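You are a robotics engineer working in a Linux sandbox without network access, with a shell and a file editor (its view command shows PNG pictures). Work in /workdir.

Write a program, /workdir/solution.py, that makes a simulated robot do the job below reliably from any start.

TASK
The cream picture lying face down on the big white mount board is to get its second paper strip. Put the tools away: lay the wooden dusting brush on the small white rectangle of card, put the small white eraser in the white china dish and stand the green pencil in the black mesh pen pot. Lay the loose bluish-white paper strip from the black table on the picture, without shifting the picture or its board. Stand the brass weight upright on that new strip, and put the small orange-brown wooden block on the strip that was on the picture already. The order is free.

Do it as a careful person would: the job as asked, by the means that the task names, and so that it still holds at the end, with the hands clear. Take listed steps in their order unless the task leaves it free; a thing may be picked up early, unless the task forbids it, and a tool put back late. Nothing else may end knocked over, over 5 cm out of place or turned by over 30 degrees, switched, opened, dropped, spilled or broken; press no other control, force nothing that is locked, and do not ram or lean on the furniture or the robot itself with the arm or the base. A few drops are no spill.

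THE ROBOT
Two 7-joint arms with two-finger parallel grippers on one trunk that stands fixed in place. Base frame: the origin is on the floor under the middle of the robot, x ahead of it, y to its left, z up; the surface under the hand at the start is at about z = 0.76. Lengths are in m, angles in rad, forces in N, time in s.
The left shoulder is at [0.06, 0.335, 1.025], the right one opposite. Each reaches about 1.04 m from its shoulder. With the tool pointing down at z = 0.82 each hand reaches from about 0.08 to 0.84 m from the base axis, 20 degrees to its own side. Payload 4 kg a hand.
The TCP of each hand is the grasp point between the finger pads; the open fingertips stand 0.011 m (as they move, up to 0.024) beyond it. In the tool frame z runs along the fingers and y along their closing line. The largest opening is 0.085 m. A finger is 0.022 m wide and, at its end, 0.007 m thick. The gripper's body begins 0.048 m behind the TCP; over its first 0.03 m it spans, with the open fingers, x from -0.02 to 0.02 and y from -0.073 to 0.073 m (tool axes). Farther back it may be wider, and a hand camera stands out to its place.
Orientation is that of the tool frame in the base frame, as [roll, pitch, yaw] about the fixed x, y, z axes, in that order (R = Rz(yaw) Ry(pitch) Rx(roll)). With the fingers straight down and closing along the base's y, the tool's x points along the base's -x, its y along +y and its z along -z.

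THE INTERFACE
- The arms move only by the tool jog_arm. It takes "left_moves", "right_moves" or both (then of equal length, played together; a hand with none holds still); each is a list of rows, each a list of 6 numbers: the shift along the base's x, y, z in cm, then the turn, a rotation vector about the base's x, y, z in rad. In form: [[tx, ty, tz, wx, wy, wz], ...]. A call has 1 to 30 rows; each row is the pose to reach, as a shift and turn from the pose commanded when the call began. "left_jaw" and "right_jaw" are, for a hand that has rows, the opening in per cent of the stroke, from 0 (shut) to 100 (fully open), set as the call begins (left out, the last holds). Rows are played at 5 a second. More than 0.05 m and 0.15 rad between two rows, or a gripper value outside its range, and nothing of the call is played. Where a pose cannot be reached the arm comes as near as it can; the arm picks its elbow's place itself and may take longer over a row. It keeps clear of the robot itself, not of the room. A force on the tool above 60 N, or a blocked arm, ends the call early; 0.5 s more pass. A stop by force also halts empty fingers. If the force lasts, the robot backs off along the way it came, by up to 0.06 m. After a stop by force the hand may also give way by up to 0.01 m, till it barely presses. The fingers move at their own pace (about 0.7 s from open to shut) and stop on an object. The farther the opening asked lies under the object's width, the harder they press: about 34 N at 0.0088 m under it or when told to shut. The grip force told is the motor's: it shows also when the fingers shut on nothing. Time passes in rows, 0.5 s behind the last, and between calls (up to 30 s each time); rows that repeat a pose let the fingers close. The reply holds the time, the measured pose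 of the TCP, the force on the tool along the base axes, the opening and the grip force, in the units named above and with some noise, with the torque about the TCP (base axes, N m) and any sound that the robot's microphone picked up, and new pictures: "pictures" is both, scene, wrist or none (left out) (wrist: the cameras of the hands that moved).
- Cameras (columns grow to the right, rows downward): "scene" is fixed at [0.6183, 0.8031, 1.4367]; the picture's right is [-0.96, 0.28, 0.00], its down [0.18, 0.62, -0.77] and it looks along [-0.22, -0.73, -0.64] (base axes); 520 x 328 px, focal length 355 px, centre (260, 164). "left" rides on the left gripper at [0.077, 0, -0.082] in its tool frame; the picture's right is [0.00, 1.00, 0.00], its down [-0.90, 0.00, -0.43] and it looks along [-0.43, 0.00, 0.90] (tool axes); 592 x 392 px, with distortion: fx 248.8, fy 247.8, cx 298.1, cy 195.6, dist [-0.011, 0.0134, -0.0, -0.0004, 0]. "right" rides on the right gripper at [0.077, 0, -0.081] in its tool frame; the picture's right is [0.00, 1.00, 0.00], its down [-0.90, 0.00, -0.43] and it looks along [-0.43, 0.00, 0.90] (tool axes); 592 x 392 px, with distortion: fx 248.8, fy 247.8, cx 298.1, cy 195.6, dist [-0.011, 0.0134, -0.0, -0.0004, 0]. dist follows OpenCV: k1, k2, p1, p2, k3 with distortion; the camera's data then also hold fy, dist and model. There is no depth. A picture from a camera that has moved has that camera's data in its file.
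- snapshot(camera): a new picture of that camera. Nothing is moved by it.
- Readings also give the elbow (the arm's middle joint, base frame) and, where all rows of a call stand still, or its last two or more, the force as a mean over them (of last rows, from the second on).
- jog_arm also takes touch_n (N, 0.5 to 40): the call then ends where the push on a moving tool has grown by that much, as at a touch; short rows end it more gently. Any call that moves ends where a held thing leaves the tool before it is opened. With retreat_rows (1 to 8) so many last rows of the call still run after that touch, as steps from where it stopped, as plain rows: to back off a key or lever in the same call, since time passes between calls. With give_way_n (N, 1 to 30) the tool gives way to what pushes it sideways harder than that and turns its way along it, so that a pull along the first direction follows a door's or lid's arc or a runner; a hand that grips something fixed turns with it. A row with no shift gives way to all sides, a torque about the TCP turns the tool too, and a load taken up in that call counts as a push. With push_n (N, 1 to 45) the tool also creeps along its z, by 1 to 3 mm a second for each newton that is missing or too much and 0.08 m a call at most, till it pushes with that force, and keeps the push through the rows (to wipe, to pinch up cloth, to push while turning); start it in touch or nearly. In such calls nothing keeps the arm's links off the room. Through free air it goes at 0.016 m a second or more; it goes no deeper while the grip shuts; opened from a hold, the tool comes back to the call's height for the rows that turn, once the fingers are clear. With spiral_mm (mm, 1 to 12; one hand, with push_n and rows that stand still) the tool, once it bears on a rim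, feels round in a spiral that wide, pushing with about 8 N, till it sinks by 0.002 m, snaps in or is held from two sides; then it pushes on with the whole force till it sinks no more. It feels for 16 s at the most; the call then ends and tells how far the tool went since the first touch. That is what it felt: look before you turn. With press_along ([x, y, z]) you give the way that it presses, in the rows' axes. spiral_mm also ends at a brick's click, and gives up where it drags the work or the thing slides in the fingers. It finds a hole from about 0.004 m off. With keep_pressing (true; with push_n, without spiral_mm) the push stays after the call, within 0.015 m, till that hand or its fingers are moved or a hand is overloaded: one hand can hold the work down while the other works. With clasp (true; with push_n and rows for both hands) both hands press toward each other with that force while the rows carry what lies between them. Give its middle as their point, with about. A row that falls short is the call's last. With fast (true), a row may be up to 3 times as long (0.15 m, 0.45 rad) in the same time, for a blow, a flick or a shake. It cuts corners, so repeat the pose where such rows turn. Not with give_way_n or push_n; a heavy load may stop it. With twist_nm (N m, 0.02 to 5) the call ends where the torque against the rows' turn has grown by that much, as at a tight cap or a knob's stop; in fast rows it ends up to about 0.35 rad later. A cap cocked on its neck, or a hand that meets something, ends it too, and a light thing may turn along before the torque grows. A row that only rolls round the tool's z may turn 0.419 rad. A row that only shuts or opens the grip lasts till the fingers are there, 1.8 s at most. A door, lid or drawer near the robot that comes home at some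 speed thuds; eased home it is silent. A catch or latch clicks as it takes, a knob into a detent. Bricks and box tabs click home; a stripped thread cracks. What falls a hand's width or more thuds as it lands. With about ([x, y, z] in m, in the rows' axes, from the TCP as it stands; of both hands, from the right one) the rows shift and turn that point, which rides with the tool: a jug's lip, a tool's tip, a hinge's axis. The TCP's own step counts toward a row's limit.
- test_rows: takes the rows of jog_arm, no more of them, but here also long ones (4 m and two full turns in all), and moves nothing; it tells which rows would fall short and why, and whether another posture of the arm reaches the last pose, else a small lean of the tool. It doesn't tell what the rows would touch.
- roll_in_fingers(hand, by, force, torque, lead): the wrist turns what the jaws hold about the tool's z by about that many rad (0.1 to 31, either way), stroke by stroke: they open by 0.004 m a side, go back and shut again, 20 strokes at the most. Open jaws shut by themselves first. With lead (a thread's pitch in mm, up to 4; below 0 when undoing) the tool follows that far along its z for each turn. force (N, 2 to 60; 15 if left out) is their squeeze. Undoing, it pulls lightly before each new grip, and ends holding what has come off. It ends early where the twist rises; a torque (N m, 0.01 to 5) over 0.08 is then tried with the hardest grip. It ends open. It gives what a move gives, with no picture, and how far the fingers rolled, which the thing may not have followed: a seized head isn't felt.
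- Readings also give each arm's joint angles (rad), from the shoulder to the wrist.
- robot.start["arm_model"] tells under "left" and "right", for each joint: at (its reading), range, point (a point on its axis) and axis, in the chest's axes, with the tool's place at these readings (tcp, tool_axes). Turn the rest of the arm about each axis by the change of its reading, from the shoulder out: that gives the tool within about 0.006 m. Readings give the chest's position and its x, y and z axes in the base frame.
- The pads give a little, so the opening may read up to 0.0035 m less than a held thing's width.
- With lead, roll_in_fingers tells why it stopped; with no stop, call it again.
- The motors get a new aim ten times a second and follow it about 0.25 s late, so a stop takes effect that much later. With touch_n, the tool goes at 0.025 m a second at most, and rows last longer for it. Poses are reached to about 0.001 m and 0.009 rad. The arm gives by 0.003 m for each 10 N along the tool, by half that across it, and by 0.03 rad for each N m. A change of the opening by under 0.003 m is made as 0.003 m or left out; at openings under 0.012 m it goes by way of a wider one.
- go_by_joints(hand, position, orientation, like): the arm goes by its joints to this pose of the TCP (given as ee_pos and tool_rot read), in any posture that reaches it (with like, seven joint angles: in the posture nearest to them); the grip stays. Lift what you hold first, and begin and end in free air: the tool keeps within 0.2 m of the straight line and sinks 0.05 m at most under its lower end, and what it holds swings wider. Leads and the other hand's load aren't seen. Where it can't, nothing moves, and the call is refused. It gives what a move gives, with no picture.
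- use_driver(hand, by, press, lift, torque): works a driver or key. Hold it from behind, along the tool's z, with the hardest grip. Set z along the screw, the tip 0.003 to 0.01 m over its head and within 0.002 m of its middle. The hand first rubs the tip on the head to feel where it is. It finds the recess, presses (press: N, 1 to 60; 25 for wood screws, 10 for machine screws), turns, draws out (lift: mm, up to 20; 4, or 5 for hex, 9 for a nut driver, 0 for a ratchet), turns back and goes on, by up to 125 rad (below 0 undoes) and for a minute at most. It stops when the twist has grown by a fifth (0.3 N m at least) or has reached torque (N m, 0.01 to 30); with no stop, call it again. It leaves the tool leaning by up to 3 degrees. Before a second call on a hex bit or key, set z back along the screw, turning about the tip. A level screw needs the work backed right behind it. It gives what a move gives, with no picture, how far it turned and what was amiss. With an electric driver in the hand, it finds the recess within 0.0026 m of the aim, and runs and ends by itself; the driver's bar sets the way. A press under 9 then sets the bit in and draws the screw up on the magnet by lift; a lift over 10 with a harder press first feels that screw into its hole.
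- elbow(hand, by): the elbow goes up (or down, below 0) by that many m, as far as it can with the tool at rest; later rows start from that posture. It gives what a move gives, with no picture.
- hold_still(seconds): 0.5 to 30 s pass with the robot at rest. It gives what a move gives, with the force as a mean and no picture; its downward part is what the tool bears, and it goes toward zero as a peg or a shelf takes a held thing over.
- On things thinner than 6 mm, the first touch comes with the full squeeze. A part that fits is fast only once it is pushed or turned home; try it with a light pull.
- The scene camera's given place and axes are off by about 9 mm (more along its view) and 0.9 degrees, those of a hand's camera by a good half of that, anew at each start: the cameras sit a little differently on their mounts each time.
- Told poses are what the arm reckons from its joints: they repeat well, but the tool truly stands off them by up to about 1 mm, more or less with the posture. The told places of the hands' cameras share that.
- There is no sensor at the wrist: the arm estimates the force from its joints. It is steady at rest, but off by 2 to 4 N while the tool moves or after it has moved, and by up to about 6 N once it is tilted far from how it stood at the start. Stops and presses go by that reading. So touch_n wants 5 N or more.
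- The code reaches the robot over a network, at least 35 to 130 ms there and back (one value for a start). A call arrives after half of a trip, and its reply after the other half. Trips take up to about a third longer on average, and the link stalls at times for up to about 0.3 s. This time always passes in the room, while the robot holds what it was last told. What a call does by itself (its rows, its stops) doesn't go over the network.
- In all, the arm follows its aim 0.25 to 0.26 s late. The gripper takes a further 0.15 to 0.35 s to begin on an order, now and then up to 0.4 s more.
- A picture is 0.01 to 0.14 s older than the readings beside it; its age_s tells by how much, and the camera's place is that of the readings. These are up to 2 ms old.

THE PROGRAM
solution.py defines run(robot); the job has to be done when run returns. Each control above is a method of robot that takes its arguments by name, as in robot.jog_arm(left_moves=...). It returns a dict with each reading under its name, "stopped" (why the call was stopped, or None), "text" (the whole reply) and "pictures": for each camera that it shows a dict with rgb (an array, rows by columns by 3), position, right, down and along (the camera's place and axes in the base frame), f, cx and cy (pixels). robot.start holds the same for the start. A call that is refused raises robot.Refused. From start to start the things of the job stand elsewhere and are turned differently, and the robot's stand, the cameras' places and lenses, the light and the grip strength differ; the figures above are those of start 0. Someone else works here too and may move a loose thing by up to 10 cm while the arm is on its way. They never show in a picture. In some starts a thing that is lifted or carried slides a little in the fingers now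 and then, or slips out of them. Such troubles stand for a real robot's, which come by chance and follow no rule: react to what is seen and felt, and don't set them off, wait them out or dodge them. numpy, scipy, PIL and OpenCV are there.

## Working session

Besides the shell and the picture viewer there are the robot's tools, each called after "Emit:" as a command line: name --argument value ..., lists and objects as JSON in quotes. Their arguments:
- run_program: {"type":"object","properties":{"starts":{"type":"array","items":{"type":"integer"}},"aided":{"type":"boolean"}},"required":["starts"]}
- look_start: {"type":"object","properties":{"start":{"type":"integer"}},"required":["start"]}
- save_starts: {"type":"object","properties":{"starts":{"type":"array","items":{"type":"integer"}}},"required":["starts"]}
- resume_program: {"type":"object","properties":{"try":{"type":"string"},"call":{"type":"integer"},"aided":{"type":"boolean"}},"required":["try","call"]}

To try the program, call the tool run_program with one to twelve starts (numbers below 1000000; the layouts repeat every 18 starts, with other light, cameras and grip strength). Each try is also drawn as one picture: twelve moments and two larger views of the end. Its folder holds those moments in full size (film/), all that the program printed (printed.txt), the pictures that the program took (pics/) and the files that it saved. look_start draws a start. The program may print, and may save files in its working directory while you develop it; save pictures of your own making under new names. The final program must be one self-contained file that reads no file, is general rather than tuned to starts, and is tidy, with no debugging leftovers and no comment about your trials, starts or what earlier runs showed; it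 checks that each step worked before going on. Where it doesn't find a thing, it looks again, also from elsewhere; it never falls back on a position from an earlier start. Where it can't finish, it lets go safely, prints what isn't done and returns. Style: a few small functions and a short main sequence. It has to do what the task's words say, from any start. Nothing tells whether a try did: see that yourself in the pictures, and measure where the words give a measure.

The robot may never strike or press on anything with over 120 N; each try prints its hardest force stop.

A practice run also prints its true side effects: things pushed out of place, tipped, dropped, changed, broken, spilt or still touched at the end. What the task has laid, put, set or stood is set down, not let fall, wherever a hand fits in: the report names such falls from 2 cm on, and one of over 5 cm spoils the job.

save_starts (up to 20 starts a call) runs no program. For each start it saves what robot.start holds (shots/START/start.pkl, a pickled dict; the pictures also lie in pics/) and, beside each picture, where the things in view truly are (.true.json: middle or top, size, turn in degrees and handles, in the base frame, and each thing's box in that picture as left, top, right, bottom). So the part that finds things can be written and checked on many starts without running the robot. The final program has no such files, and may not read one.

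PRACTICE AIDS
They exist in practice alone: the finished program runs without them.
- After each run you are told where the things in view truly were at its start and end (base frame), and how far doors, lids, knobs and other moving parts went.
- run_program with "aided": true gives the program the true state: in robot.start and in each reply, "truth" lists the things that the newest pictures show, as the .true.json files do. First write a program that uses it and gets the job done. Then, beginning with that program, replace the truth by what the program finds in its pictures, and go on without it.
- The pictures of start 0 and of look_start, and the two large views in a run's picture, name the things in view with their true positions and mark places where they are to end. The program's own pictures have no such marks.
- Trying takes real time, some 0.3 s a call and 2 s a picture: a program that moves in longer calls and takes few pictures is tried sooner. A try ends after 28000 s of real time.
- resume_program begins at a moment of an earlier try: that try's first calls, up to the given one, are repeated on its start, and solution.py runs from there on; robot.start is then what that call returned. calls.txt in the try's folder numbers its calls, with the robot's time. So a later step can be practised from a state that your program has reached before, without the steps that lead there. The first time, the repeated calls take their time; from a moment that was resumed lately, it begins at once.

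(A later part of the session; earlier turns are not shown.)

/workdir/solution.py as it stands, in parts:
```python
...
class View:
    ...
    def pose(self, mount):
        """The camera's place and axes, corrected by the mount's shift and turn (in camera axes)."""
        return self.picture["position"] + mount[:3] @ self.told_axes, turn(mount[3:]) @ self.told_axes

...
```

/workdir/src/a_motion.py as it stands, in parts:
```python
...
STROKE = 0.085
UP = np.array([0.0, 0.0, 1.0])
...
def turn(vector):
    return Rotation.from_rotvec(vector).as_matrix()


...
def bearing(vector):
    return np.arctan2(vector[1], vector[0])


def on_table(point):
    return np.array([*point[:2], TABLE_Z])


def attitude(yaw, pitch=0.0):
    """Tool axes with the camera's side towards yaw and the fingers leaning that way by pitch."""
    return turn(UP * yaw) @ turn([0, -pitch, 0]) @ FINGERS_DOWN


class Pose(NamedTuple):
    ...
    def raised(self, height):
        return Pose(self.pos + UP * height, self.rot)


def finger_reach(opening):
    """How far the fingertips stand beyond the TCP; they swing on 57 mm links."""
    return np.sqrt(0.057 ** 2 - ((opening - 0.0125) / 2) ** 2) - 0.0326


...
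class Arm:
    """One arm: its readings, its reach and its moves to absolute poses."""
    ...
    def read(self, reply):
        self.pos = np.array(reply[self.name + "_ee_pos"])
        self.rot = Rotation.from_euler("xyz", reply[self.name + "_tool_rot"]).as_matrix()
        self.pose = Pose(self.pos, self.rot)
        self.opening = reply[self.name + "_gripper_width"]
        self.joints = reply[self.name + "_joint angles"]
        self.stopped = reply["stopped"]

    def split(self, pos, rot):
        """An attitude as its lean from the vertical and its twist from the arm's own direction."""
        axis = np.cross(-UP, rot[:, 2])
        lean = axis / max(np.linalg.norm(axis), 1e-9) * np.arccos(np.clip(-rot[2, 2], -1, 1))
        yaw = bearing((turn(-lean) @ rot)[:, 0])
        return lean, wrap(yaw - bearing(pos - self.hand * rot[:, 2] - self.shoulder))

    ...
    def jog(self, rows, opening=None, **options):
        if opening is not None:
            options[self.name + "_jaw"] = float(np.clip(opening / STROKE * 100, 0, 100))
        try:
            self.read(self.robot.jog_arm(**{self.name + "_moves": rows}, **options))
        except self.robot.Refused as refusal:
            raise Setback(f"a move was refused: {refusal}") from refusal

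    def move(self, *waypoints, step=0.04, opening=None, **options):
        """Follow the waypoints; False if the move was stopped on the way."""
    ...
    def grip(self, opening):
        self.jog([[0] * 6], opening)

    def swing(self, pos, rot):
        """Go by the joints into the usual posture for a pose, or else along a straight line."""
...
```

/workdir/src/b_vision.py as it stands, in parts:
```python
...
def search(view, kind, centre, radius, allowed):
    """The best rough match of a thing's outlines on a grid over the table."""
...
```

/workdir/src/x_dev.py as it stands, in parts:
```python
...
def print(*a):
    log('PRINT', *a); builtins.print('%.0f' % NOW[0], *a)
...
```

```bash
cd /workdir && cut -c1-130 runs/007_start0/printed.txt; echo; cut -c1-120 runs/006_start0/printed.txt | tail -22; echo; cat runs/007_start0/solution.py | tail -32; grep -vE "^(go|jog)" runs/003_start0/printed.txt | sed -E "s/'corners'.*'top_z'/top/" | cut -c1-260 | tail -4
```

```text
== pinch 65
    pinched t 44.7 w 0.0564 tip 0.7602 top 0.787 len 0.2731 [0.303, -0.044, 0.761] 
    lifted 1 t 46.2 w 0.0551 tip 0.7680 top 0.795 len 0.2693 [0.301, -0.043, 0.769] 
    lifted 3 t 50.0 w 0.0551 tip 0.7950 top 0.822 len 0.2634 [0.301, -0.045, 0.795] 
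    released t 53.4 w 0.0853 tip 0.7976 top 0.762 len 0.2972 [0.301, -0.025, 0.76] 
== pinch 56
    pinched t 59.2 w 0.0489 tip 0.7602 top 0.792 len 0.2642 [0.302, -0.042, 0.761] 
    lifted 1 t 60.8 w 0.0473 tip 0.7680 top 0.799 len 0.2614 [0.3, -0.04, 0.768] 
    lifted 3 t 64.5 w 0.0473 tip 0.7952 top 0.827 len 0.2546 [0.301, -0.042, 0.796] 
    released t 68.2 w 0.0853 tip 0.7989 top 0.768 len 0.2961 [0.301, -0.025, 0.76] 
== pinch 48
    pinched t 74.3 w 0.0408 tip 0.7604 top 0.794 len 0.2551 [0.303, -0.046, 0.76] 
    lifted 1 t 75.9 w 0.0395 tip 0.7689 top 0.804 len 0.2512 [0.3, -0.044, 0.769] 
    lifted 3 t 79.6 w 0.0395 tip 0.7946 top 0.83 len 0.2434 [0.301, -0.046, 0.795] 
    released t 83.3 w 0.0848 tip 0.8004 top 0.771 len 0.2941 [0.301, -0.025, 0.76] 
== pinch 66
    pinched t 90.2 w 0.0572 tip 0.7609 top 0.789 len 0.2671 [0.301, -0.039, 0.76] 
    lifted 1 t 91.7 w 0.0559 tip 0.7689 top 0.799 len 0.2661 [0.301, -0.039, 0.76] 
    lifted 3 t 93.3 w 0.0559 tip 0.7935 top 0.771 len 0.2931 [0.3, -0.025, 0.76] w 6 (right hand): the held thing left the too
    released t 96.9 w 0.0853 tip 0.7975 top 0.771 len 0.2931 [0.3, -0.025, 0.76] 

== pinch 90
    pinched t 43.3 w 0.0757 tip 0.7607 top 0.777 len 0.2871 [0.303, -0.037, 0.76] 
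    lifted 1 t 44.6 w 0.0751 tip 0.7691 top 0.762 len 0.2972 [0.301, -0.032, 0.76] w 5 (right hand): the held thing left
    lifted 3 t 47.4 w 0.0751 tip 0.7955 top 0.762 len 0.2972 [0.301, -0.032, 0.76] 
    released t 50.9 w 0.0853 tip 0.7927 top 0.762 len 0.2972 [0.301, -0.032, 0.76] 
== pinch 85
    pinched t 56.1 w 0.0728 tip 0.7604 top 0.781 len 0.2832 [0.302, -0.038, 0.76] 
    lifted 1 t 57.4 w 0.072 tip 0.7686 top 0.763 len 0.2973 [0.3, -0.032, 0.76] w 5 (right hand): the held thing left th
    lifted 3 t 60.1 w 0.072 tip 0.7952 top 0.763 len 0.2973 [0.3, -0.032, 0.76] 
    released t 63.6 w 0.0853 tip 0.7930 top 0.763 len 0.2973 [0.3, -0.032, 0.76] 
== pinch 80
    pinched t 68.4 w 0.0671 tip 0.7606 top 0.783 len 0.2793 [0.301, -0.041, 0.76] 
    lifted 1 t 70.0 w 0.0663 tip 0.7708 top 0.763 len 0.2964 [0.299, -0.038, 0.76] w 5 (right hand): the held thing left
    lifted 3 t 72.5 w 0.0663 tip 0.7952 top 0.763 len 0.2964 [0.299, -0.038, 0.76] 
    released t 75.9 w 0.0853 tip 0.7956 top 0.762 len 0.2964 [0.299, -0.038, 0.76] 
== pinch 75
    pinched t 80.8 w 0.0653 tip 0.7606 top 0.784 len 0.2773 [0.301, -0.046, 0.76] 
    lifted 1 t 82.8 w 0.0624 tip 0.7694 top 0.763 len 0.2965 [0.298, -0.044, 0.76] w 5 (right hand): the held thing left
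    lifted 3 t 85.5 w 0.0624 tip 0.7950 top 0.763 len 0.2965 [0.298, -0.044, 0.76] 
    released t 89.1 w 0.0853 tip 0.7952 top 0.763 len 0.2965 [0.298, -0.044, 0.76] 

    def jog(s,h,rows,jaw=None,**k):
        if jaw is not None: k[h+'_jaw']=jaw
        t=time.time()
        r=s.upd(s.r.jog_arm(**{h+'_moves':rows},**k)); s.show(h,'jog %.1fs'%(time.time()-t)); return r
    def show(s,h,tag=''):
        r=s.last
        print(tag,'t',r['time'],h,r[h+'_ee_pos'],r[h+'_tool_rot'],'F',r[h+'_ft_force'],'w',r[h+'_gripper_width'],r[h+'_grip_force'],r['stopped'],flush=True)
    def snap(s,c): return s.upd(s.r.snapshot(camera=c))
    def tr(s,n): print('   ',s.T.get(n))
def ext(w): return 0.0244-0.057+np.sqrt(0.057**2-((w-0.0125)/2)**2)
def st(b,tag,h='right'):
    t=b.T['paper strip']; c=np.array(t['own_corners']); w=b.last[h+'_gripper_width']
    print('   ',tag,'t',b.last['time'],'w',w,'tip %.4f'%(b.last[h+'_ee_pos'][2]-ext(w)),'top',t['top_z'],'len %.4f'%np.linalg.norm(c[0]-c[1]),c[0].tolist(),(b.last['stopped'] or '')[-90:-45])
B.show=lambda *a:None
def run(robot):
    b=B(robot); h='right'
    R=rz(np.radians(2))@DOWN
    for off,j1 in ((0.040,65),(0.040,56),(0.040,48),(0.17,66)):
        b.snap('scene')
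        c=np.array(b.T['paper strip']['own_corners']); e=(c[0]+c[3])/2; u=(c[1]+c[2])/2-e; u/=np.linalg.norm(u)
        p=e+u*off
        print('== pinch',j1)
        b.go(h,[*p[:2],0.785],R,jaw=100,hold=3)
        b.go(h,[*p[:2],0.765],R,step=0.003,touch_n=5)
        b.jog(h,[[0]*6]*2,push_n=8)
        b.jog(h,[[0]*6]*2,jaw=j1,push_n=8,pictures='wrist'); st(b,'pinched')
        z=b.pose(h)[0][2]
        b.go(h,[*p[:2],z+0.012],R,step=0.003,pictures='wrist'); st(b,'lifted 1')
        b.go(h,[*p[:2],z+0.035],R,step=0.005,hold=10,pictures='wrist'); st(b,'lifted 3')
        b.go(h,[*p[:2],z+0.008],R,step=0.01)
        b.jog(h,[[0]*6]*3,jaw=100)
        b.jog(h,[[0,0,2,0,0,0]],pictures='wrist'); st(b,'released')
    {'name': 'paper strip', 'centre': [0.33, -0.12, 0.785], top: 0.821, 'own_corners': [[0.303, -0.026, 0.76], [0.312, -0.228, 0.762], [0.358, -0.224, 0.762], [0.349, -0.024, 0.76]], 'lies_open': 0.74}
    {'name': 'paper strip', 'centre': [0.331, -0.138, 0.763], top: 0.785, 'own_corners': [[0.302, -0.019, 0.76], [0.313, -0.282, 0.76], [0.359, -0.28, 0.761], [0.349, -0.017, 0.76]], 'lies_open': 0.96}
    {'name': 'paper strip', 'centre': [0.331, -0.138, 0.763], top: 0.785, 'own_corners': [[0.302, -0.019, 0.76], [0.313, -0.282, 0.76], [0.359, -0.28, 0.761], [0.349, -0.017, 0.76]], 'lies_open': 0.96}
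    {'name': 'paper strip', 'centre': [0.331, -0.138, 0.763], top: 0.785, 'own_corners': [[0.302, -0.019, 0.76], [0.313, -0.282, 0.76], [0.359, -0.28, 0.761], [0.349, -0.017, 0.76]], 'lies_open': 0.96}
```

```bash
cd /workdir && for d in runs/0{09,1}*; do f=$d/log.txt; [ -f $f ] || continue; python3 - $f <<'E'
import sys,re
L=open(sys.argv[1]).read().split('\n')
for i,l in enumerate(L):
    if re.search(r"push_n': 8, '(left|right)_jaw': 64",l):
        p=eval(re.search(r'\} (\[.*?\])',l)[1]); p0=eval(re.search(r'\} (\[.*?\])',L[i-1])[1])
        t=[re.search(r'truth paper strip (\[.*?\]) -> (\[.*?\]).* (\S+)$',x) for x in L[i+1:i+12]]; t=[x for x in t if x]
        if not t: continue
        a,b=eval(t[0][1]),eval(t[0][2]); sg=1 if p0[1]>a[1] else -1
        slip=any('held' in x for x in L[i+1:i+8] if 'jog_arm' in x)
        print(sys.argv[1][5:16],l.split()[3],'lead %.1f drift %.1f pull %.0f top %s %s'%(abs(p0[1]-a[1])*1e3,(p[1]-p0[1])*1e3*sg,(b[1]-a[1])*1e3*sg,t[0][3],t[1][3] if len(t)>1 else ''),re.search(r'F \[.*?\]',l)[0],'SLIP' if slip else '')
E
done
```

```text
009_start0/ l lead 106.8 drift -1.3 pull 8 top 0.788 0.803 F [0, -1, 8] 
009_start8/ l lead 105.1 drift -2.0 pull 6 top 0.789 0.801 F [0, 0, 8] 
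010_start1/ l lead 106.9 drift -3.1 pull 8 top 0.787 0.804 F [1, -3, 8] 
010_start2/ l lead 106.4 drift -2.2 pull 7 top 0.789 0.805 F [2, 0, 9] 
010_start3/ l lead 107.2 drift -1.1 pull 8 top 0.787 0.801 F [0, -1, 8] 
010_start4/ l lead 109.4 drift -2.0 pull 8 top 0.788 0.801 F [1, 1, 8] 
010_start5/ l lead 108.1 drift -1.5 pull 8 top 0.787 0.802 F [1, -3, 7] 
010_start6/ l lead 108.4 drift -0.8 pull 11 top 0.788 0.805 F [0, 0, 8] 
013_start10 l lead 106.9 drift -1.6 pull 8 top 0.789 0.804 F [0, -2, 8] 
013_start11 l lead 106.4 drift -1.6 pull 7 top 0.788 0.801 F [0, -1, 9] 
013_start7/ l lead 106.0 drift -0.5 pull 10 top 0.787 0.804 F [2, 0, 7] 
013_start9/ l lead 108.4 drift -1.2 pull 9 top 0.786 0.802 F [0, 1, 8] 
015_start12 l lead 106.0 drift -1.5 pull 8 top 0.787 0.803 F [-1, -1, 8] 
015_start13 l lead 108.7 drift -2.1 pull 8 top 0.786 0.804 F [2, -3, 7] 
015_start13 r lead 106.2 drift -0.8 pull 9 top 0.788 0.806 F [0, 0, 8] 
015_start13 l lead 107.4 drift -0.4 pull 9 top 0.787 0.805 F [2, 1, 8] 
015_start14 r lead 110.1 drift -2.2 pull 9 top 0.786 0.802 F [1, 3, 6] 
015_start14 l lead 104.9 drift -2.1 pull 8 top 0.787 0.803 F [0, -5, 8] 
015_start15 l lead 106.4 drift -2.0 pull 8 top 0.788 0.802 F [-1, -3, 8] 
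016_start12 l lead 104.7 drift -2.2 pull 6 top 0.787 0.802 F [-1, -1, 8] 
016_start12 r lead 109.2 drift -1.2 pull 10 top 0.786 0.803 F [2, 4, 6] 
016_start12 l lead 105.4 drift -3.4 pull 5 top 0.788 0.801 F [-2, 0, 8] 
016_start13 l lead 107.9 drift -0.4 pull 9 top 0.787 0.803 F [3, -1, 9] 
016_start15 l lead 107.6 drift -0.7 pull 10 top 0.787 0.802 F [-1, 0, 7] 
016_start16 l lead 107.2 drift -0.5 pull 11 top 0.789 0.804 F [-1, 0, 10] 
016_start16 l lead 106.1 drift -1.2 pull 10 top 0.791 0.795 F [1, 2, 8] SLIP
017_start16 r lead 5.1 drift -0.5 pull -0 top 0.791 0.778 F [1, 0, 8] SLIP
017_start18 l lead 105.9 drift -1.8 pull 8 top 0.787 0.802 F [1, 2, 8] 
017_start19 l lead 107.1 drift -1.9 pull 7 top 0.788 0.801 F [-1, -1, 9] 
017_start4/ r lead 9.1 drift -0.2 pull -0 top 0.792 0.775 F [-1, 2, 8] SLIP
017_start4/ r lead 26.5 drift -0.2 pull 3 top 0.789 0.768 F [1, 1, 7] SLIP
017_start4/ r lead 30.7 drift 0.6 pull 4 top 0.792 0.788 F [0, 1, 8] SLIP
018_start16 l lead 106.7 drift -1.5 pull 8 top 0.79 0.804 F [0, -1, 8] 
018_start16 r lead 108.7 drift -1.3 pull 9 top 0.786 0.802 F [2, 3, 9] 
018_start16 l lead 108.0 drift -3.1 pull 7 top 0.789 0.803 F [0, -1, 8] 
018_start20 l lead 109.6 drift -1.2 pull 8 top 0.785 0.8 F [0, -3, 8] SLIP
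018_start20 l lead 109.7 drift -3.3 pull 6 top 0.785 0.801 F [0, -4, 8] SLIP
018_start20 l lead 109.8 drift -3.0 pull 6 top 0.785 0.799 F [0, -4, 9] SLIP
018_start20 l lead 109.2 drift -3.2 pull 6 top 0.786 0.8 F [1, -3, 7] 
018_start21 l lead 107.8 drift -0.6 pull 8 top 0.787 0.8 F [0, 0, 9] 
018_start4/ l lead 108.8 drift -1.1 pull 10 top 0.79 0.799 F [0, 0, 9] SLIP
018_start4/ l lead 106.5 drift -0.9 pull 10 top 0.79 0.774 F [0, 1, 7] SLIP
018_start4/ l lead 106.1 drift -2.2 pull 8 top 0.79 0.806 F [-3, 2, 8] Traceback (most recent call last):
  File "<stdin>", line 5, in <module>
TypeError: 'NoneType' object is not subscriptable
```

```bash
cd /workdir && cat > exp_strip.py <<'E'

import pickle
def run(robot):
    T = {}
    class R:
        start = robot.start; Refused = robot.Refused
        def __getattr__(s, n):
            def call(**k):
                r = getattr(robot, n)(**k); T.update({t['name']: t for t in r.get('truth') or []}); return r
            return call
    rb = R(); arm = Arm(rb, 'left'); right = Arm(rb, 'right')
    right.swing(right.shoulder + [0.34, -0.25, 0], attitude(-0.6))
    series = SERIES['%.4f' % robot.start['left_ee_pos'][0]] if isinstance(SERIES, dict) else SERIES
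    rb.snapshot(camera='scene')
    home = T['paper strip']['centre'][1]
    def st():
        t = T['paper strip']; c = np.array(t['own_corners'])
        return 'top%.0f len%.0f' % ((t['top_z'] - 0.76) * 1e3, np.linalg.norm(c[0] - c[1]) * 1e3)
    for lead, arch, tight, step in series:
        c = np.array(T['paper strip']['own_corners']); a, b = (c[0] + c[3]) / 2, (c[1] + c[2]) / 2
        sg = 1 if (a + b)[1] / 2 < home + 0.02 else -1
        e, o = (a, b) if sg > 0 else (b, a)
        u = (e - o) * [1, 1, 0]; u /= np.linalg.norm(u)
        p = on_table(e - u * (0.1485 - lead)) + UP * finger_reach(STROKE)
        start = Pose(p, attitude(bearing(u) - sg * np.pi / 2))
        if arm.pos[2] > 1: arm.swing(*start.raised(0.15))
        arm.move(arm.pose.raised(0.03), start.raised(0.07), start.raised(0.03))
        arm.move(start.raised(0.008), step=0.005, touch_n=8)
        arm.move(start.raised(-0.008), step=0.002, touch_n=5)
        arm.jog([[0] * 6] * 2, push_n=8)
        arm.jog([[0] * 6] * 6, arch, push_n=8)
        out = ['%+d lead %.0f arch %.0f tight %s step %.0f:' % (sg, lead * 1e3, arch * 1e3, tight, step * 1e3), st()]
        longer = finger_reach(arch) - finger_reach(STROKE)
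        ok = arm.move(start.raised(longer + 0.008), step=0.004); out += ['| lift', st()]
        if tight: arm.grip(tight); out += ['| tight', st()]
        ok = ok and arm.move(start.raised(longer + 0.02), step=0.004)
        end = Pose(start.pos + u * 0.09, start.rot)
        ok = ok and arm.move(end.raised(longer + 0.022), step=step); out += ['| draw', st(), 'OK' if ok else 'SLIP']
        if ok: arm.move(end.raised(longer + 0.009), step=0.004)
        arm.grip(STROKE); arm.move(arm.pose.raised(0.04), step=0.01)
        print(*out, '| rel', st())
E
cat > mke.py <<'E'
import sys
open('solution.py','w').write(open('src/a_motion.py').read()+open('exp_strip.py').read()+'\nSERIES=%s\n'%sys.argv[1])
E
python3 mke.py "[(.111,.055,0,.012),(.111,.055,0,.012),(.1065,.055,0,.025),(.1065,.055,0,.025),(.103,.055,0,.012),(.103,.055,0,.012),(.111,.055,.049,.025),(.111,.055,.049,.025),(.1065,.055,.049,.025),(.1065,.055,.049,.025),(.113,.055,.044,.025),(.113,.055,.044,.025),(.1065,.055,.044,.025),(.1065,.055,.044,.025),(.1065,.055,.036,.025),(.1065,.055,.036,.025)]"
```

```text
(no output)
```

Emit:
run_program --starts '[20,4]' --aided true

```text
start 20: the program ran to its end; ended at 331 s after 179 calls; force stops 0; side effects: none; picture: runs/019_start20/film.png
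truly, at the start (base frame, m): flat dusting brush middle [0.358, 0.37, 0.765], turned 0.0 degrees; mount board offcut middle [0.739, 0.444, 0.761], turned 45.0 degrees; eraser middle [0.373, 0.242, 0.767], turned 78.0 degrees; white china dish middle [0.505, -0.14, 0.781], turned -90.0 degrees; green pencil middle [0.621, 0.26, 0.764], turned 71.0 degrees; pen pot middle [0.788, 0.201, 0.809], turned -114.0 degrees; paper strip middle [0.38, -0.08, 0.76], its own corners [[0.352, 0.068, 0.76], [0.362, -0.229, 0.76], [0.408, -0.228, 0.761], [0.398, 0.069, 0.761]], 100% lying open; watercolour picture middle [0.425, 0.32, 0.761], its own corners [[0.337, 0.459, 0.762], [0.348, 0.176, 0.763], [0.512, 0.182, 0.762], [0.501, 0.465, 0.762]], 100% lying open; brass paper weight middle [0.586, 0.082, 0.782], turned -68.0 degrees; pine offcut middle [0.752, 0.306, 0.767], turned 36.0 degrees; picture's paper strip middle [0.482, 0.33, 0.762], its own corners [[0.453, 0.478, 0.763], [0.465, 0.181, 0.763], [0.512, 0.183, 0.762], [0.499, 0.48, 0.762]], 100% lying open; white mount board middle [0.426, 0.318, 0.761], turned -88.0 degrees; near turn button middle [0.591, -0.183, 0.792], turned to 0.0 degrees (shut 0.0, open 90.0); left turn button middle [0.703, 0.019, 0.792], turned to 0.0 degrees (shut 0.0, open 90.0)
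truly, at the end (base frame, m): flat dusting brush middle [0.358, 0.37, 0.765], turned 0.0 degrees; mount board offcut middle [0.739, 0.444, 0.761], turned 45.0 degrees; eraser middle [0.373, 0.242, 0.767], turned 78.0 degrees; white china dish middle [0.505, -0.14, 0.781], turned -90.0 degrees; green pencil middle [0.621, 0.26, 0.764], turned 71.0 degrees; pen pot middle [0.788, 0.201, 0.809], turned -114.0 degrees; paper strip middle [0.363, -0.071, 0.766], its own corners [[0.333, 0.067, 0.761], [0.348, -0.213, 0.76], [0.394, -0.21, 0.76], [0.379, 0.069, 0.761]], 100% lying open; watercolour picture middle [0.425, 0.32, 0.761], its own corners [[0.337, 0.459, 0.762], [0.348, 0.176, 0.763], [0.512, 0.182, 0.762], [0.501, 0.465, 0.762]], 100% lying open; brass paper weight middle [0.586, 0.082, 0.782], turned -68.0 degrees; pine offcut middle [0.752, 0.306, 0.767], turned 36.0 degrees; picture's paper strip middle [0.482, 0.33, 0.762], its own corners [[0.453, 0.478, 0.763], [0.465, 0.181, 0.763], [0.512, 0.183, 0.762], [0.499, 0.48, 0.762]], 100% lying open; near turn button middle [0.591, -0.183, 0.792], turned to 0.0 degrees (shut 0.0, open 90.0); bone folder middle [0.375, -0.6, 0.763], turned 78.0 degrees; filler sheet middle [0.715, -0.171, 0.785], its own corners [[0.62, -0.016, 0.785], [0.62, -0.326, 0.785], [0.81, -0.326, 0.785], [0.81, -0.016, 0.785]], 100% lying open; white window mat middle [0.715, -0.171, 0.784], turned -90.0 degrees; pine picture frame middle [0.715, -0.171, 0.775], turned -90.0 degrees
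truly, parts that move: near turn button turns from 0 (shut) to 90 (open) degrees: 0 at the start, 0 to 0 on the way, 0 at the end; left turn button turns from 0 (shut) to 90 (open) degrees: 0 at the start, 0 to 0 on the way, 0 at the end
+1 lead 111 arch 55 tight 0 step 12: top26 len275 | lift top29 len272 | draw top4 len297 SLIP | rel top4 len297
+1 lead 111 arch 55 tight 0 step 12: top26 len275 | lift top30 len272 | draw top4 len297 SLIP | rel top4 len297
-1 lead 106 arch 55 tight 0 step 25: top27 len269 | lift top31 len268 | draw top51 len263 OK | rel top4 len297
+1 lead 106 arch 55 tight 0 step 25: top30 len266 | lift top32 len269 | draw top15 len292 SLIP | rel top15 len292
+1 lead 103 arch 55 tight 0 step 12: top29 len266 | lift top33 len265 | draw top14 len293 SLIP | rel top14 len293
+1 lead 103 arch 55 tight 0 step 12: top31 len260 | lift top34 len264 | draw top14 len292 SLIP | rel top14 len292
+1 lead 111 arch 55 tight 0.049 step 25: top29 len268 | lift top29 len270 | tight top29 len266 | draw top14 len292 SLIP | rel top14 len292
+1 lead 111 arch 55 tight 0.049 step 25: top29 len269 | lift top28 len274 | tight top28 len273 | draw top14 len292 SLIP | rel top14 len292
+1 lead 106 arch 55 tight 0.049 step 25: top33 len262 | lift top33 len263 | tight top35 len257 | draw top48 len266 OK | rel top15 len292
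-1 lead 106 arch 55 tight 0.049 step 25: top28 len263 | lift top32 len261 | tight top33 len255 | draw top52 len251 OK | rel top14 len292
+1 lead 113 arch 55 tight 0.044 step 25: top28 len270 | lift top25 len278 | tight top28 len267 | draw top47 len262 OK | rel top15 len292
-1 lead 113 arch 55 tight 0.044 step 25: top23 len272 | lift top27 len270 | tight top29 len257 | draw top48 len253 OK | rel top14 len290
+1 lead 106 arch 55 tight 0.044 step 25: top32 len261 | lift top33 len264 | tight top33 len255 | draw top49 len258 OK | rel top15 len290
-1 lead 106 arch 55 tight 0.044 step 25: top29 len262 | lift top33 len261 | tight top33 len248 | draw top52 len244 OK | rel top14 len290
+1 lead 106 arch 55 tight 0.036 step 25: top32 len261 | lift top32 len261 | tight top38 len241 | draw top57 len236 OK | rel top19 len286
-1 lead 106 arch 55 tight 0.036 step 25: top29 len258 | lift top34 len257 | tight top36 len239 | draw top54 len236 OK | rel top19 len280

start 4: the program ran to its end; ended at 311 s after 171 calls; force stops 0; side effects: none; picture: runs/019_start4/film.png
truly, at the start (base frame, m): flat dusting brush middle [0.308, 0.27, 0.765], turned 0.0 degrees; mount board offcut middle [0.775, 0.299, 0.761], turned 149.0 degrees; eraser middle [0.328, 0.205, 0.767], turned 57.0 degrees; white china dish middle [0.4, -0.419, 0.781], turned 97.0 degrees; green pencil middle [0.572, 0.24, 0.764], turned 108.0 degrees; pen pot middle [0.711, 0.067, 0.809], turned -81.0 degrees; paper strip middle [0.33, -0.18, 0.76], its own corners [[0.302, -0.032, 0.76], [0.312, -0.329, 0.76], [0.358, -0.328, 0.761], [0.348, -0.031, 0.761]], 100% lying open; watercolour picture middle [0.375, 0.221, 0.761], its own corners [[0.287, 0.359, 0.762], [0.298, 0.076, 0.762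], [0.462, 0.082, 0.762], [0.451, 0.365, 0.762]], 100% lying open; brass paper weight middle [0.432, -0.129, 0.782], turned 2.0 degrees; pine offcut middle [0.594, -0.012, 0.767], turned -87.0 degrees; picture's paper strip middle [0.432, 0.231, 0.762], its own corners [[0.403, 0.378, 0.763], [0.415, 0.081, 0.763], [0.461, 0.083, 0.762], [0.449, 0.38, 0.762]], 100% lying open; white mount board middle [0.376, 0.218, 0.761], turned -88.0 degrees; left turn button middle [0.653, -0.081, 0.792], turned to 0.0 degrees (shut 0.0, open 90.0); near turn button middle [0.541, -0.283, 0.792], turned to 0.0 degrees (shut 0.0, open 90.0); filler sheet middle [0.665, -0.271, 0.785], its own corners [[0.57, -0.116, 0.785], [0.57, -0.426, 0.785], [0.76, -0.426, 0.785], [0.76, -0.116, 0.785]], 100% lying open; white window mat middle [0.665, -0.271, 0.784], turned -90.0 degrees
truly, at the end (base frame, m): flat dusting brush middle [0.308, 0.27, 0.765], turned 0.0 degrees; mount board offcut middle [0.775, 0.299, 0.761], turned 149.0 degrees; eraser middle [0.328, 0.205, 0.767], turned 57.0 degrees; white china dish middle [0.4, -0.419, 0.781], turned 97.0 degrees; green pencil middle [0.572, 0.24, 0.764], turned 108.0 degrees; pen pot middle [0.711, 0.067, 0.809], turned -81.0 degrees; paper strip middle [0.318, -0.204, 0.766], its own corners [[0.283, -0.067, 0.76], [0.308, -0.341, 0.76], [0.354, -0.337, 0.76], [0.329, -0.064, 0.76]], 100% lying open; watercolour picture middle [0.375, 0.221, 0.761], its own corners [[0.287, 0.359, 0.762], [0.298, 0.076, 0.762], [0.462, 0.082, 0.762], [0.451, 0.365, 0.762]], 100% lying open; brass paper weight middle [0.432, -0.129, 0.782], turned 2.0 degrees; pine offcut middle [0.594, -0.012, 0.767], turned -87.0 degrees; picture's paper strip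 middle [0.432, 0.231, 0.762], its own corners [[0.403, 0.378, 0.763], [0.415, 0.081, 0.763], [0.461, 0.083, 0.762], [0.449, 0.38, 0.762]], 100% lying open; near turn button middle [0.541, -0.283, 0.792], turned to 0.0 degrees (shut 0.0, open 90.0); bone folder middle [0.325, -0.7, 0.763], turned 78.0 degrees; filler sheet middle [0.665, -0.271, 0.785], its own corners [[0.57, -0.116, 0.785], [0.57, -0.426, 0.785], [0.76, -0.426, 0.785], [0.76, -0.116, 0.785]], 100% lying open; white window mat middle [0.665, -0.271, 0.784], turned -90.0 degrees; pine picture frame middle [0.665, -0.271, 0.775], turned -90.0 degrees
truly, parts that move: left turn button turns from 0 (shut) to 90 (open) degrees: 0 at the start, 0 to 0 on the way, 0 at the end; near turn button turns from 0 (shut) to 90 (open) degrees: 0 at the start, 0 to 0 on the way, 0 at the end; right turn button turns from 0 (shut) to 90 (open) degrees: 0 at the start, 0 to 0 on the way, 0 at the end
+1 lead 111 arch 55 tight 0 step 12: top28 len269 | lift top28 len273 | draw top12 len294 SLIP | rel top12 len294
+1 lead 111 arch 55 tight 0 step 12: top30 len269 | lift top29 len267 | draw top12 len294 SLIP | rel top12 len294
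+1 lead 106 arch 55 tight 0 step 25: top32 len265 | lift top34 len263 | draw top12 len294 SLIP | rel top12 len294
+1 lead 106 arch 55 tight 0 step 25: top34 len262 | lift top34 len260 | draw top13 len294 SLIP | rel top13 len294
+1 lead 103 arch 55 tight 0 step 12: top30 len266 | lift top35 len263 | draw top11 len294 SLIP | rel top11 len294
+1 lead 103 arch 55 tight 0 step 12: top30 len263 | lift top33 len263 | draw top12 len293 SLIP | rel top12 len293
+1 lead 111 arch 55 tight 0.049 step 25: top31 len265 | lift top31 len266 | tight top32 len261 | draw top12 len294 SLIP | rel top12 len294
+1 lead 111 arch 55 tight 0.049 step 25: top30 len266 | lift top31 len267 | tight top31 len264 | draw top12 len293 SLIP | rel top12 len293
+1 lead 106 arch 55 tight 0.049 step 25: top32 len264 | lift top33 len264 | tight top34 len255 | draw top12 len293 SLIP | rel top12 len293
+1 lead 106 arch 55 tight 0.049 step 25: top33 len263 | lift top34 len263 | tight top35 len258 | draw top12 len293 SLIP | rel top12 len293
+1 lead 113 arch 55 tight 0.044 step 25: top30 len268 | lift top30 len270 | tight top31 len261 | draw top45 len266 OK | rel top15 len293
-1 lead 113 arch 55 tight 0.044 step 25: top26 len268 | lift top27 len268 | tight top29 len258 | draw top49 len254 OK | rel top14 len290
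+1 lead 106 arch 55 tight 0.044 step 25: top34 len258 | lift top34 len265 | tight top32 len260 | draw top45 len266 OK | rel top15 len290
-1 lead 106 arch 55 tight 0.044 step 25: top29 len261 | lift top32 len259 | tight top33 len250 | draw top52 len246 OK | rel top14 len289
+1 lead 106 arch 55 tight 0.036 step 25: top34 len255 | lift top35 len258 | tight top37 len241 | draw top56 len238 OK | rel top19 len284
-1 lead 106 arch 55 tight 0.036 step 25: top30 len255 | lift top33 len254 | tight top37 len233 | draw top54 len234 OK | rel top22 len275
```

```bash
cd /workdir && python3 - <<'E'
s=open('exp_strip.py').read()
a=s.index('    for lead, arch, tight, step in series:')
s=s[:a]+'''    for n, (lead, tilt, force) in enumerate(series):
        c = np.array(T['paper strip']['own_corners']); a, b = (c[0] + c[3]) / 2, (c[1] + c[2]) / 2
        sg = 1 if (n // 6) % 2 == 0 else -1
        e, o = (a, b) if sg > 0 else (b, a)
        u = (e - o) * [1, 1, 0]; u /= np.linalg.norm(u)
        p = on_table(e - u * (0.1485 - lead)) + UP * finger_reach(STROKE)
        start = Pose(p, turn(np.cross(UP, u) * tilt) @ attitude(bearing(u) - sg * np.pi / 2))
        if arm.pos[2] > 1: arm.swing(*start.raised(0.15))
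        if n % 6 == 0: arm.move(arm.pose.raised(0.03), start.raised(0.07))
        arm.move(start.raised(0.02))
        arm.move(start.raised(0.008), step=0.005, touch_n=8)
        arm.move(start.raised(-0.008), step=0.002, touch_n=5)
        dip = lambda: -(arm.rot[:, 1] * np.sign(arm.rot[:, 1] @ u))[2] * 1e3
        d0 = dip()
        arm.jog([[0] * 6] * 2, push_n=force); d1 = dip()
        arm.jog([[0] * 6] * 4, 0.072, push_n=force)
        c2 = np.array(T['paper strip']['own_corners']); a, b = (c2[0] + c2[3]) / 2, (c2[1] + c2[2]) / 2
        e2, o2 = (a, b) if sg > 0 else (b, a)
        out = '%+d lead %.0f tilt %+.0f F %d: dip %+.0f %+.0f %+.0f under %+.1f pull %.1f %s' % (sg, lead * 1e3, tilt * 1e3, force, d0, d1, dip(), ((e2 - arm.pos) @ u - arm.opening / 2) * 1e3, (o2 - o) @ u * 1e3, st())
        arm.move(arm.pose.raised(0.012), step=0.006); arm.grip(STROKE)
        print(out, '| rel', st())
'''
open('exp_strip2.py','w').write(s)
E
sed -i "s/open('exp_strip.py')/open(sys.argv[2])/" mke.py
python3 mke.py "[(.110,t,f) for f in (8,8,15,15) for t in (.03,.02,.01,0,-.01,-.02)]" exp_strip2.py
```

```text
(no output)
```

Emit:
run_program --starts '[20,4]' --aided true

```text
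start 20: the program ran to its end; ended at 254 s after 175 calls; force stops 0; side effects: none; picture: runs/020_start20/film.png
truly, at the start (base frame, m): flat dusting brush middle [0.358, 0.37, 0.765], turned 0.0 degrees; mount board offcut middle [0.739, 0.444, 0.761], turned 45.0 degrees; eraser middle [0.373, 0.242, 0.767], turned 78.0 degrees; white china dish middle [0.505, -0.14, 0.781], turned -90.0 degrees; green pencil middle [0.621, 0.26, 0.764], turned 71.0 degrees; pen pot middle [0.788, 0.201, 0.809], turned -114.0 degrees; paper strip middle [0.38, -0.08, 0.76], its own corners [[0.352, 0.068, 0.76], [0.362, -0.229, 0.76], [0.408, -0.228, 0.761], [0.398, 0.069, 0.761]], 100% lying open; watercolour picture middle [0.425, 0.32, 0.761], its own corners [[0.337, 0.459, 0.762], [0.348, 0.176, 0.763], [0.512, 0.182, 0.762], [0.501, 0.465, 0.762]], 100% lying open; brass paper weight middle [0.586, 0.082, 0.782], turned -68.0 degrees; pine offcut middle [0.752, 0.306, 0.767], turned 36.0 degrees; picture's paper strip middle [0.482, 0.33, 0.762], its own corners [[0.453, 0.478, 0.763], [0.465, 0.181, 0.763], [0.512, 0.183, 0.762], [0.499, 0.48, 0.762]], 100% lying open; white mount board middle [0.426, 0.318, 0.761], turned -88.0 degrees; near turn button middle [0.591, -0.183, 0.792], turned to 0.0 degrees (shut 0.0, open 90.0); left turn button middle [0.703, 0.019, 0.792], turned to 0.0 degrees (shut 0.0, open 90.0)
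truly, at the end (base frame, m): flat dusting brush middle [0.358, 0.37, 0.765], turned 0.0 degrees; mount board offcut middle [0.739, 0.444, 0.761], turned 45.0 degrees; eraser middle [0.373, 0.242, 0.767], turned 78.0 degrees; white china dish middle [0.505, -0.14, 0.781], turned -90.0 degrees; green pencil middle [0.621, 0.26, 0.764], turned 71.0 degrees; pen pot middle [0.788, 0.201, 0.809], turned -114.0 degrees; paper strip middle [0.374, -0.076, 0.76], its own corners [[0.334, 0.069, 0.76], [0.368, -0.226, 0.76], [0.414, -0.221, 0.761], [0.38, 0.074, 0.761]], 100% lying open; watercolour picture middle [0.425, 0.32, 0.761], its own corners [[0.337, 0.459, 0.762], [0.348, 0.176, 0.763], [0.512, 0.182, 0.762], [0.501, 0.465, 0.762]], 100% lying open; brass paper weight middle [0.586, 0.082, 0.782], turned -68.0 degrees; pine offcut middle [0.752, 0.306, 0.767], turned 36.0 degrees; picture's paper strip middle [0.482, 0.33, 0.762], its own corners [[0.453, 0.478, 0.763], [0.465, 0.181, 0.763], [0.512, 0.183, 0.762], [0.499, 0.48, 0.762]], 100% lying open; near turn button middle [0.591, -0.183, 0.792], turned to 0.0 degrees (shut 0.0, open 90.0); bone folder middle [0.375, -0.6, 0.763], turned 78.0 degrees; pine picture frame middle [0.715, -0.171, 0.775], turned -90.0 degrees; white window mat middle [0.715, -0.171, 0.784], turned -90.0 degrees; filler sheet middle [0.715, -0.171, 0.785], its own corners [[0.62, -0.016, 0.785], [0.62, -0.326, 0.785], [0.81, -0.326, 0.785], [0.81, -0.016, 0.785]], 100% lying open
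truly, parts that move: near turn button turns from 0 (shut) to 90 (open) degrees: 0 at the start, 0 to 0 on the way, 0 at the end; left turn button turns from 0 (shut) to 90 (open) degrees: 0 at the start, 0 to 0 on the way, 0 at the end
+1 lead 110 tilt +30 F 8: dip +36 +27 +13 under +0.4 pull 4.5 top9 len294 | rel top2 len297
+1 lead 110 tilt +20 F 8: dip +18 +13 +13 under +0.4 pull 6.9 top15 len291 | rel top2 len296
+1 lead 110 tilt +10 F 8: dip +9 +9 +13 under +0.1 pull 4.0 top15 len290 | rel top2 len297
+1 lead 110 tilt +0 F 8: dip +7 +7 +11 under +0.7 pull 2.0 top14 len292 | rel top2 len296
+1 lead 110 tilt -10 F 8: dip -6 +0 +7 under +0.7 pull 1.0 top15 len290 | rel top2 len297
+1 lead 110 tilt -20 F 8: dip -11 -2 +4 under +0.8 pull 0.1 top14 len290 | rel top2 len296
-1 lead 110 tilt +30 F 8: dip +20 +16 +11 under +0.2 pull 9.9 top16 len290 | rel top2 len297
-1 lead 110 tilt +20 F 8: dip +18 +14 +11 under +0.2 pull 7.6 top13 len292 | rel top2 len296
-1 lead 110 tilt +10 F 8: dip +7 +9 +9 under +0.5 pull 6.4 top15 len291 | rel top2 len297
-1 lead 110 tilt +0 F 8: dip +8 +9 +9 under +0.8 pull 5.1 top15 len290 | rel top2 len297
-1 lead 110 tilt -10 F 8: dip -13 -8 +4 under +1.0 pull 4.0 top13 len292 | rel top2 len296
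-1 lead 110 tilt -20 F 8: dip -20 -13 -4 under +8.0 pull 4.0 top2 len296 | rel top2 len297
+1 lead 110 tilt +30 F 15: dip +32 +18 +12 under +0.2 pull 6.1 top11 len292 | rel top2 len297
+1 lead 110 tilt +20 F 15: dip +20 +11 +12 under +0.7 pull 6.9 top13 len291 | rel top2 len297
+1 lead 110 tilt +10 F 15: dip +16 +11 +11 under +0.1 pull 5.4 top14 len290 | rel top2 len297
+1 lead 110 tilt +0 F 15: dip +2 +4 +11 under +0.9 pull 1.0 top13 len293 | rel top2 len297
+1 lead 110 tilt -10 F 15: dip -5 +2 +11 under +0.4 pull 1.1 top14 len291 | rel top2 len297
+1 lead 110 tilt -20 F 15: dip -14 -4 +4 under +0.8 pull 0.7 top16 len290 | rel top2 len297
-1 lead 110 tilt +30 F 15: dip +18 +16 +11 under +0.4 pull 8.6 top12 len292 | rel top2 len297
-1 lead 110 tilt +20 F 15: dip +13 +13 +11 under +0.2 pull 9.5 top13 len292 | rel top2 len298
-1 lead 110 tilt +10 F 15: dip +11 +11 +9 under +0.3 pull 7.1 top13 len292 | rel top2 len298
-1 lead 110 tilt +0 F 15: dip +4 +9 +9 under +0.5 pull 5.1 top13 len292 | rel top2 len297
-1 lead 110 tilt -10 F 15: dip -11 -4 +7 under +0.5 pull 4.0 top15 len290 | rel top2 len297
-1 lead 110 tilt -20 F 15: dip -16 -7 +6 under +0.2 pull 2.9 top14 len291 | rel top2 len297

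start 4: the program ran to its end; ended at 283 s after 175 calls; force stops 0; side effects: none; picture: runs/020_start4/film.png
truly, at the start (base frame, m): flat dusting brush middle [0.308, 0.27, 0.765], turned 0.0 degrees; mount board offcut middle [0.775, 0.299, 0.761], turned 149.0 degrees; eraser middle [0.328, 0.205, 0.767], turned 57.0 degrees; white china dish middle [0.4, -0.419, 0.781], turned 97.0 degrees; green pencil middle [0.572, 0.24, 0.764], turned 108.0 degrees; pen pot middle [0.711, 0.067, 0.809], turned -81.0 degrees; paper strip middle [0.33, -0.18, 0.76], its own corners [[0.302, -0.032, 0.76], [0.312, -0.329, 0.76], [0.358, -0.328, 0.761], [0.348, -0.031, 0.761]], 100% lying open; watercolour picture middle [0.375, 0.221, 0.761], its own corners [[0.287, 0.359, 0.762], [0.298, 0.076, 0.762], [0.462, 0.082, 0.762], [0.451, 0.365, 0.762]], 100% lying open; brass paper weight middle [0.432, -0.129, 0.782], turned 2.0 degrees; pine offcut middle [0.594, -0.012, 0.767], turned -87.0 degrees; picture's paper strip middle [0.432, 0.231, 0.762], its own corners [[0.403, 0.378, 0.763], [0.415, 0.081, 0.763], [0.461, 0.083, 0.762], [0.449, 0.38, 0.762]], 100% lying open; white mount board middle [0.376, 0.218, 0.761], turned -88.0 degrees; left turn button middle [0.653, -0.081, 0.792], turned to 0.0 degrees (shut 0.0, open 90.0); near turn button middle [0.541, -0.283, 0.792], turned to 0.0 degrees (shut 0.0, open 90.0); filler sheet middle [0.665, -0.271, 0.785], its own corners [[0.57, -0.116, 0.785], [0.57, -0.426, 0.785], [0.76, -0.426, 0.785], [0.76, -0.116, 0.785]], 100% lying open; white window mat middle [0.665, -0.271, 0.784], turned -90.0 degrees
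truly, at the end (base frame, m): flat dusting brush middle [0.308, 0.27, 0.765], turned 0.0 degrees; mount board offcut middle [0.775, 0.299, 0.761], turned 149.0 degrees; eraser middle [0.328, 0.205, 0.767], turned 57.0 degrees; white china dish middle [0.4, -0.419, 0.781], turned 97.0 degrees; green pencil middle [0.572, 0.24, 0.764], turned 108.0 degrees; pen pot middle [0.711, 0.067, 0.809], turned -81.0 degrees; paper strip middle [0.324, -0.173, 0.76], its own corners [[0.288, -0.027, 0.76], [0.314, -0.323, 0.76], [0.36, -0.319, 0.761], [0.335, -0.023, 0.761]], 100% lying open; watercolour picture middle [0.375, 0.221, 0.761], its own corners [[0.287, 0.359, 0.762], [0.298, 0.076, 0.762], [0.462, 0.082, 0.762], [0.451, 0.365, 0.762]], 100% lying open; brass paper weight middle [0.432, -0.129, 0.782], turned 2.0 degrees; pine offcut middle [0.594, -0.012, 0.767], turned -87.0 degrees; picture's paper strip middle [0.432, 0.231, 0.762], its own corners [[0.403, 0.378, 0.763], [0.415, 0.081, 0.763], [0.461, 0.083, 0.762], [0.449, 0.38, 0.762]], 100% lying open; near turn button middle [0.541, -0.283, 0.792], turned to 0.0 degrees (shut 0.0, open 90.0); bone folder middle [0.325, -0.7, 0.763], turned 78.0 degrees; filler sheet middle [0.665, -0.271, 0.785], its own corners [[0.57, -0.116, 0.785], [0.57, -0.426, 0.785], [0.76, -0.426, 0.785], [0.76, -0.116, 0.785]], 100% lying open; white window mat middle [0.665, -0.271, 0.784], turned -90.0 degrees; pine picture frame middle [0.665, -0.271, 0.775], turned -90.0 degrees
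truly, parts that move: left turn button turns from 0 (shut) to 90 (open) degrees: 0 at the start, 0 to 0 on the way, 0 at the end; near turn button turns from 0 (shut) to 90 (open) degrees: 0 at the start, 0 to 0 on the way, 0 at the end; right turn button turns from 0 (shut) to 90 (open) degrees: 0 at the start, 0 to 0 on the way, 0 at the end
+1 lead 110 tilt +30 F 8: dip +30 +20 +23 under -0.9 pull -4.0 top2 len297 | rel top2 len297
+1 lead 110 tilt +20 F 8: dip +11 +16 +18 under -1.9 pull 4.0 top18 len287 | rel top2 len297
+1 lead 110 tilt +10 F 8: dip +9 +9 +14 under -1.2 pull 5.5 top19 len286 | rel top2 len296
+1 lead 110 tilt +0 F 8: dip +4 +8 +9 under -0.2 pull 5.4 top17 len289 | rel top2 len297
+1 lead 110 tilt -10 F 8: dip -9 -0 +7 under -0.5 pull 5.5 top18 len287 | rel top2 len297
+1 lead 110 tilt -20 F 8: dip -11 -7 +2 under +0.0 pull 0.6 top16 len289 | rel top2 len296
-1 lead 110 tilt +30 F 8: dip +27 +25 +16 under -0.1 pull 6.9 top15 len290 | rel top2 len297
-1 lead 110 tilt +20 F 8: dip +13 +14 +11 under +0.3 pull 9.2 top17 len289 | rel top2 len297
-1 lead 110 tilt +10 F 8: dip +9 +9 +11 under +1.0 pull 7.4 top15 len290 | rel top2 len297
-1 lead 110 tilt +0 F 8: dip +2 +6 +9 under +0.8 pull 5.0 top14 len291 | rel top2 len297
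-1 lead 110 tilt -10 F 8: dip -13 -9 -9 under +0.4 pull 3.9 top2 len297 | rel top2 len297
-1 lead 110 tilt -20 F 8: dip -21 -18 -9 under +7.2 pull 4.0 top2 len298 | rel top2 len297
+1 lead 110 tilt +30 F 15: dip +30 +18 +13 under -0.5 pull 6.6 top17 len287 | rel top2 len296
+1 lead 110 tilt +20 F 15: dip +13 +9 +9 under -0.5 pull 6.5 top16 len289 | rel top2 len297
+1 lead 110 tilt +10 F 15: dip +11 +9 +16 under -1.7 pull 5.9 top20 len286 | rel top2 len298
+1 lead 110 tilt +0 F 15: dip +2 +6 +9 under -0.3 pull 3.5 top16 len289 | rel top2 len296
+1 lead 110 tilt -10 F 15: dip -6 +2 +4 under -1.1 pull 4.5 top19 len286 | rel top2 len297
+1 lead 110 tilt -20 F 15: dip -11 -2 +4 under -0.1 pull 2.0 top18 len288 | rel top2 len298
-1 lead 110 tilt +30 F 15: dip +18 +21 +11 under +0.7 pull 10.1 top12 len292 | rel top2 len297
-1 lead 110 tilt +20 F 15: dip +15 +18 +9 under +0.5 pull 9.0 top15 len290 | rel top2 len298
-1 lead 110 tilt +10 F 15: dip +11 +11 +9 under -1.1 pull 10.5 top19 len286 | rel top2 len297
-1 lead 110 tilt +0 F 15: dip -1 +8 +7 under +1.1 pull 10.5 top20 len283 | rel top2 len297
-1 lead 110 tilt -10 F 15: dip -2 +8 +2 under +0.7 pull 9.0 top17 len289 | rel top2 len297
-1 lead 110 tilt -20 F 15: dip -20 -13 -6 under +9.3 pull 5.1 top2 len297 | rel top2 len297
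```

```bash
cd /workdir && python3 - <<'E'
s=open('exp_strip.py').read()
a=s.index('    for lead, arch, tight, step in series:')
s=s[:a]+'''    for n, (lead, arch, stages, step) in enumerate(series):
        c = np.array(T['paper strip']['own_corners']); a, b = (c[0] + c[3]) / 2, (c[1] + c[2]) / 2
        sg = 1 if (a + b)[1] / 2 < home + 0.015 else -1
        e, o = (a, b) if sg > 0 else (b, a)
        u = (e - o) * [1, 1, 0]; u /= np.linalg.norm(u)
        p = on_table(e - u * (0.1485 - lead / 1e3)) + UP * finger_reach(STROKE)
        start = Pose(p, turn(np.cross(UP, u) * 0.01) @ attitude(bearing(u) - sg * np.pi / 2))
        if arm.pos[2] > 1: arm.swing(*start.raised(0.15))
        arm.move(arm.pose.raised(0.03), start.raised(0.07), start.raised(0.03))
        arm.move(start.raised(0.008), step=0.005, touch_n=8)
        arm.move(start.raised(-0.008), step=0.002, touch_n=5)
        arm.jog([[0] * 6] * 2, push_n=8)
        arm.jog([[0] * 6] * 6, arch / 1e3, push_n=8)
        tip = lambda: arm.pos[2] - finger_reach(arm.opening)
        floor = tip()
        out = ['%+d %d %d %s:' % (sg, lead, arch, stages), st()]
        arm.jog([[0, 0, 0.25, 0, 0, 0], [0, 0, 0.5, 0, 0, 0]]); out += ['| h%.0f' % ((tip() - floor) * 1e3), st()]
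        for h, w in stages:
            arm.move(arm.pose.raised(floor + h / 1e3 + finger_reach(w / 1e3) - arm.pos[2]), step=0.002)
            s1 = st().split()[1]; arm.grip(w / 1e3); out += ['| %s h%.0f' % (s1, (tip() - floor) * 1e3), st()]
        longer = finger_reach(arm.opening) - finger_reach(STROKE)
        ok = arm.move(start.raised(longer + 0.016), step=0.004)
        end = Pose(start.pos + u * 0.09, start.rot)
        ok = ok and arm.move(end.raised(longer + 0.02), step=step); out += ['| draw', st()]
        ok = ok and T['paper strip']['top_z'] > 0.79
        if ok: arm.move(end.raised(longer + 0.009), step=0.004)
        arm.grip(STROKE); arm.move(arm.pose.raised(0.04), step=0.01)
        print(*[x.replace('top', '').replace(' len', '/').replace('len', '') for x in out], 'OK' if ok else 'SLIP', '| rel', st())
'''
open('exp_strip3.py','w').write(s)
E
python3 mke.py "[(108,a,st,.025) for a,st in ((64,((1,57),(4,51))),(61,((2,51),)),(61,((1,55),(4,49))),(59,((4,49),)),(59,((2,53),(8,47)))) for _ in (0,1)]" exp_strip3.py
```

```text
(no output)
```

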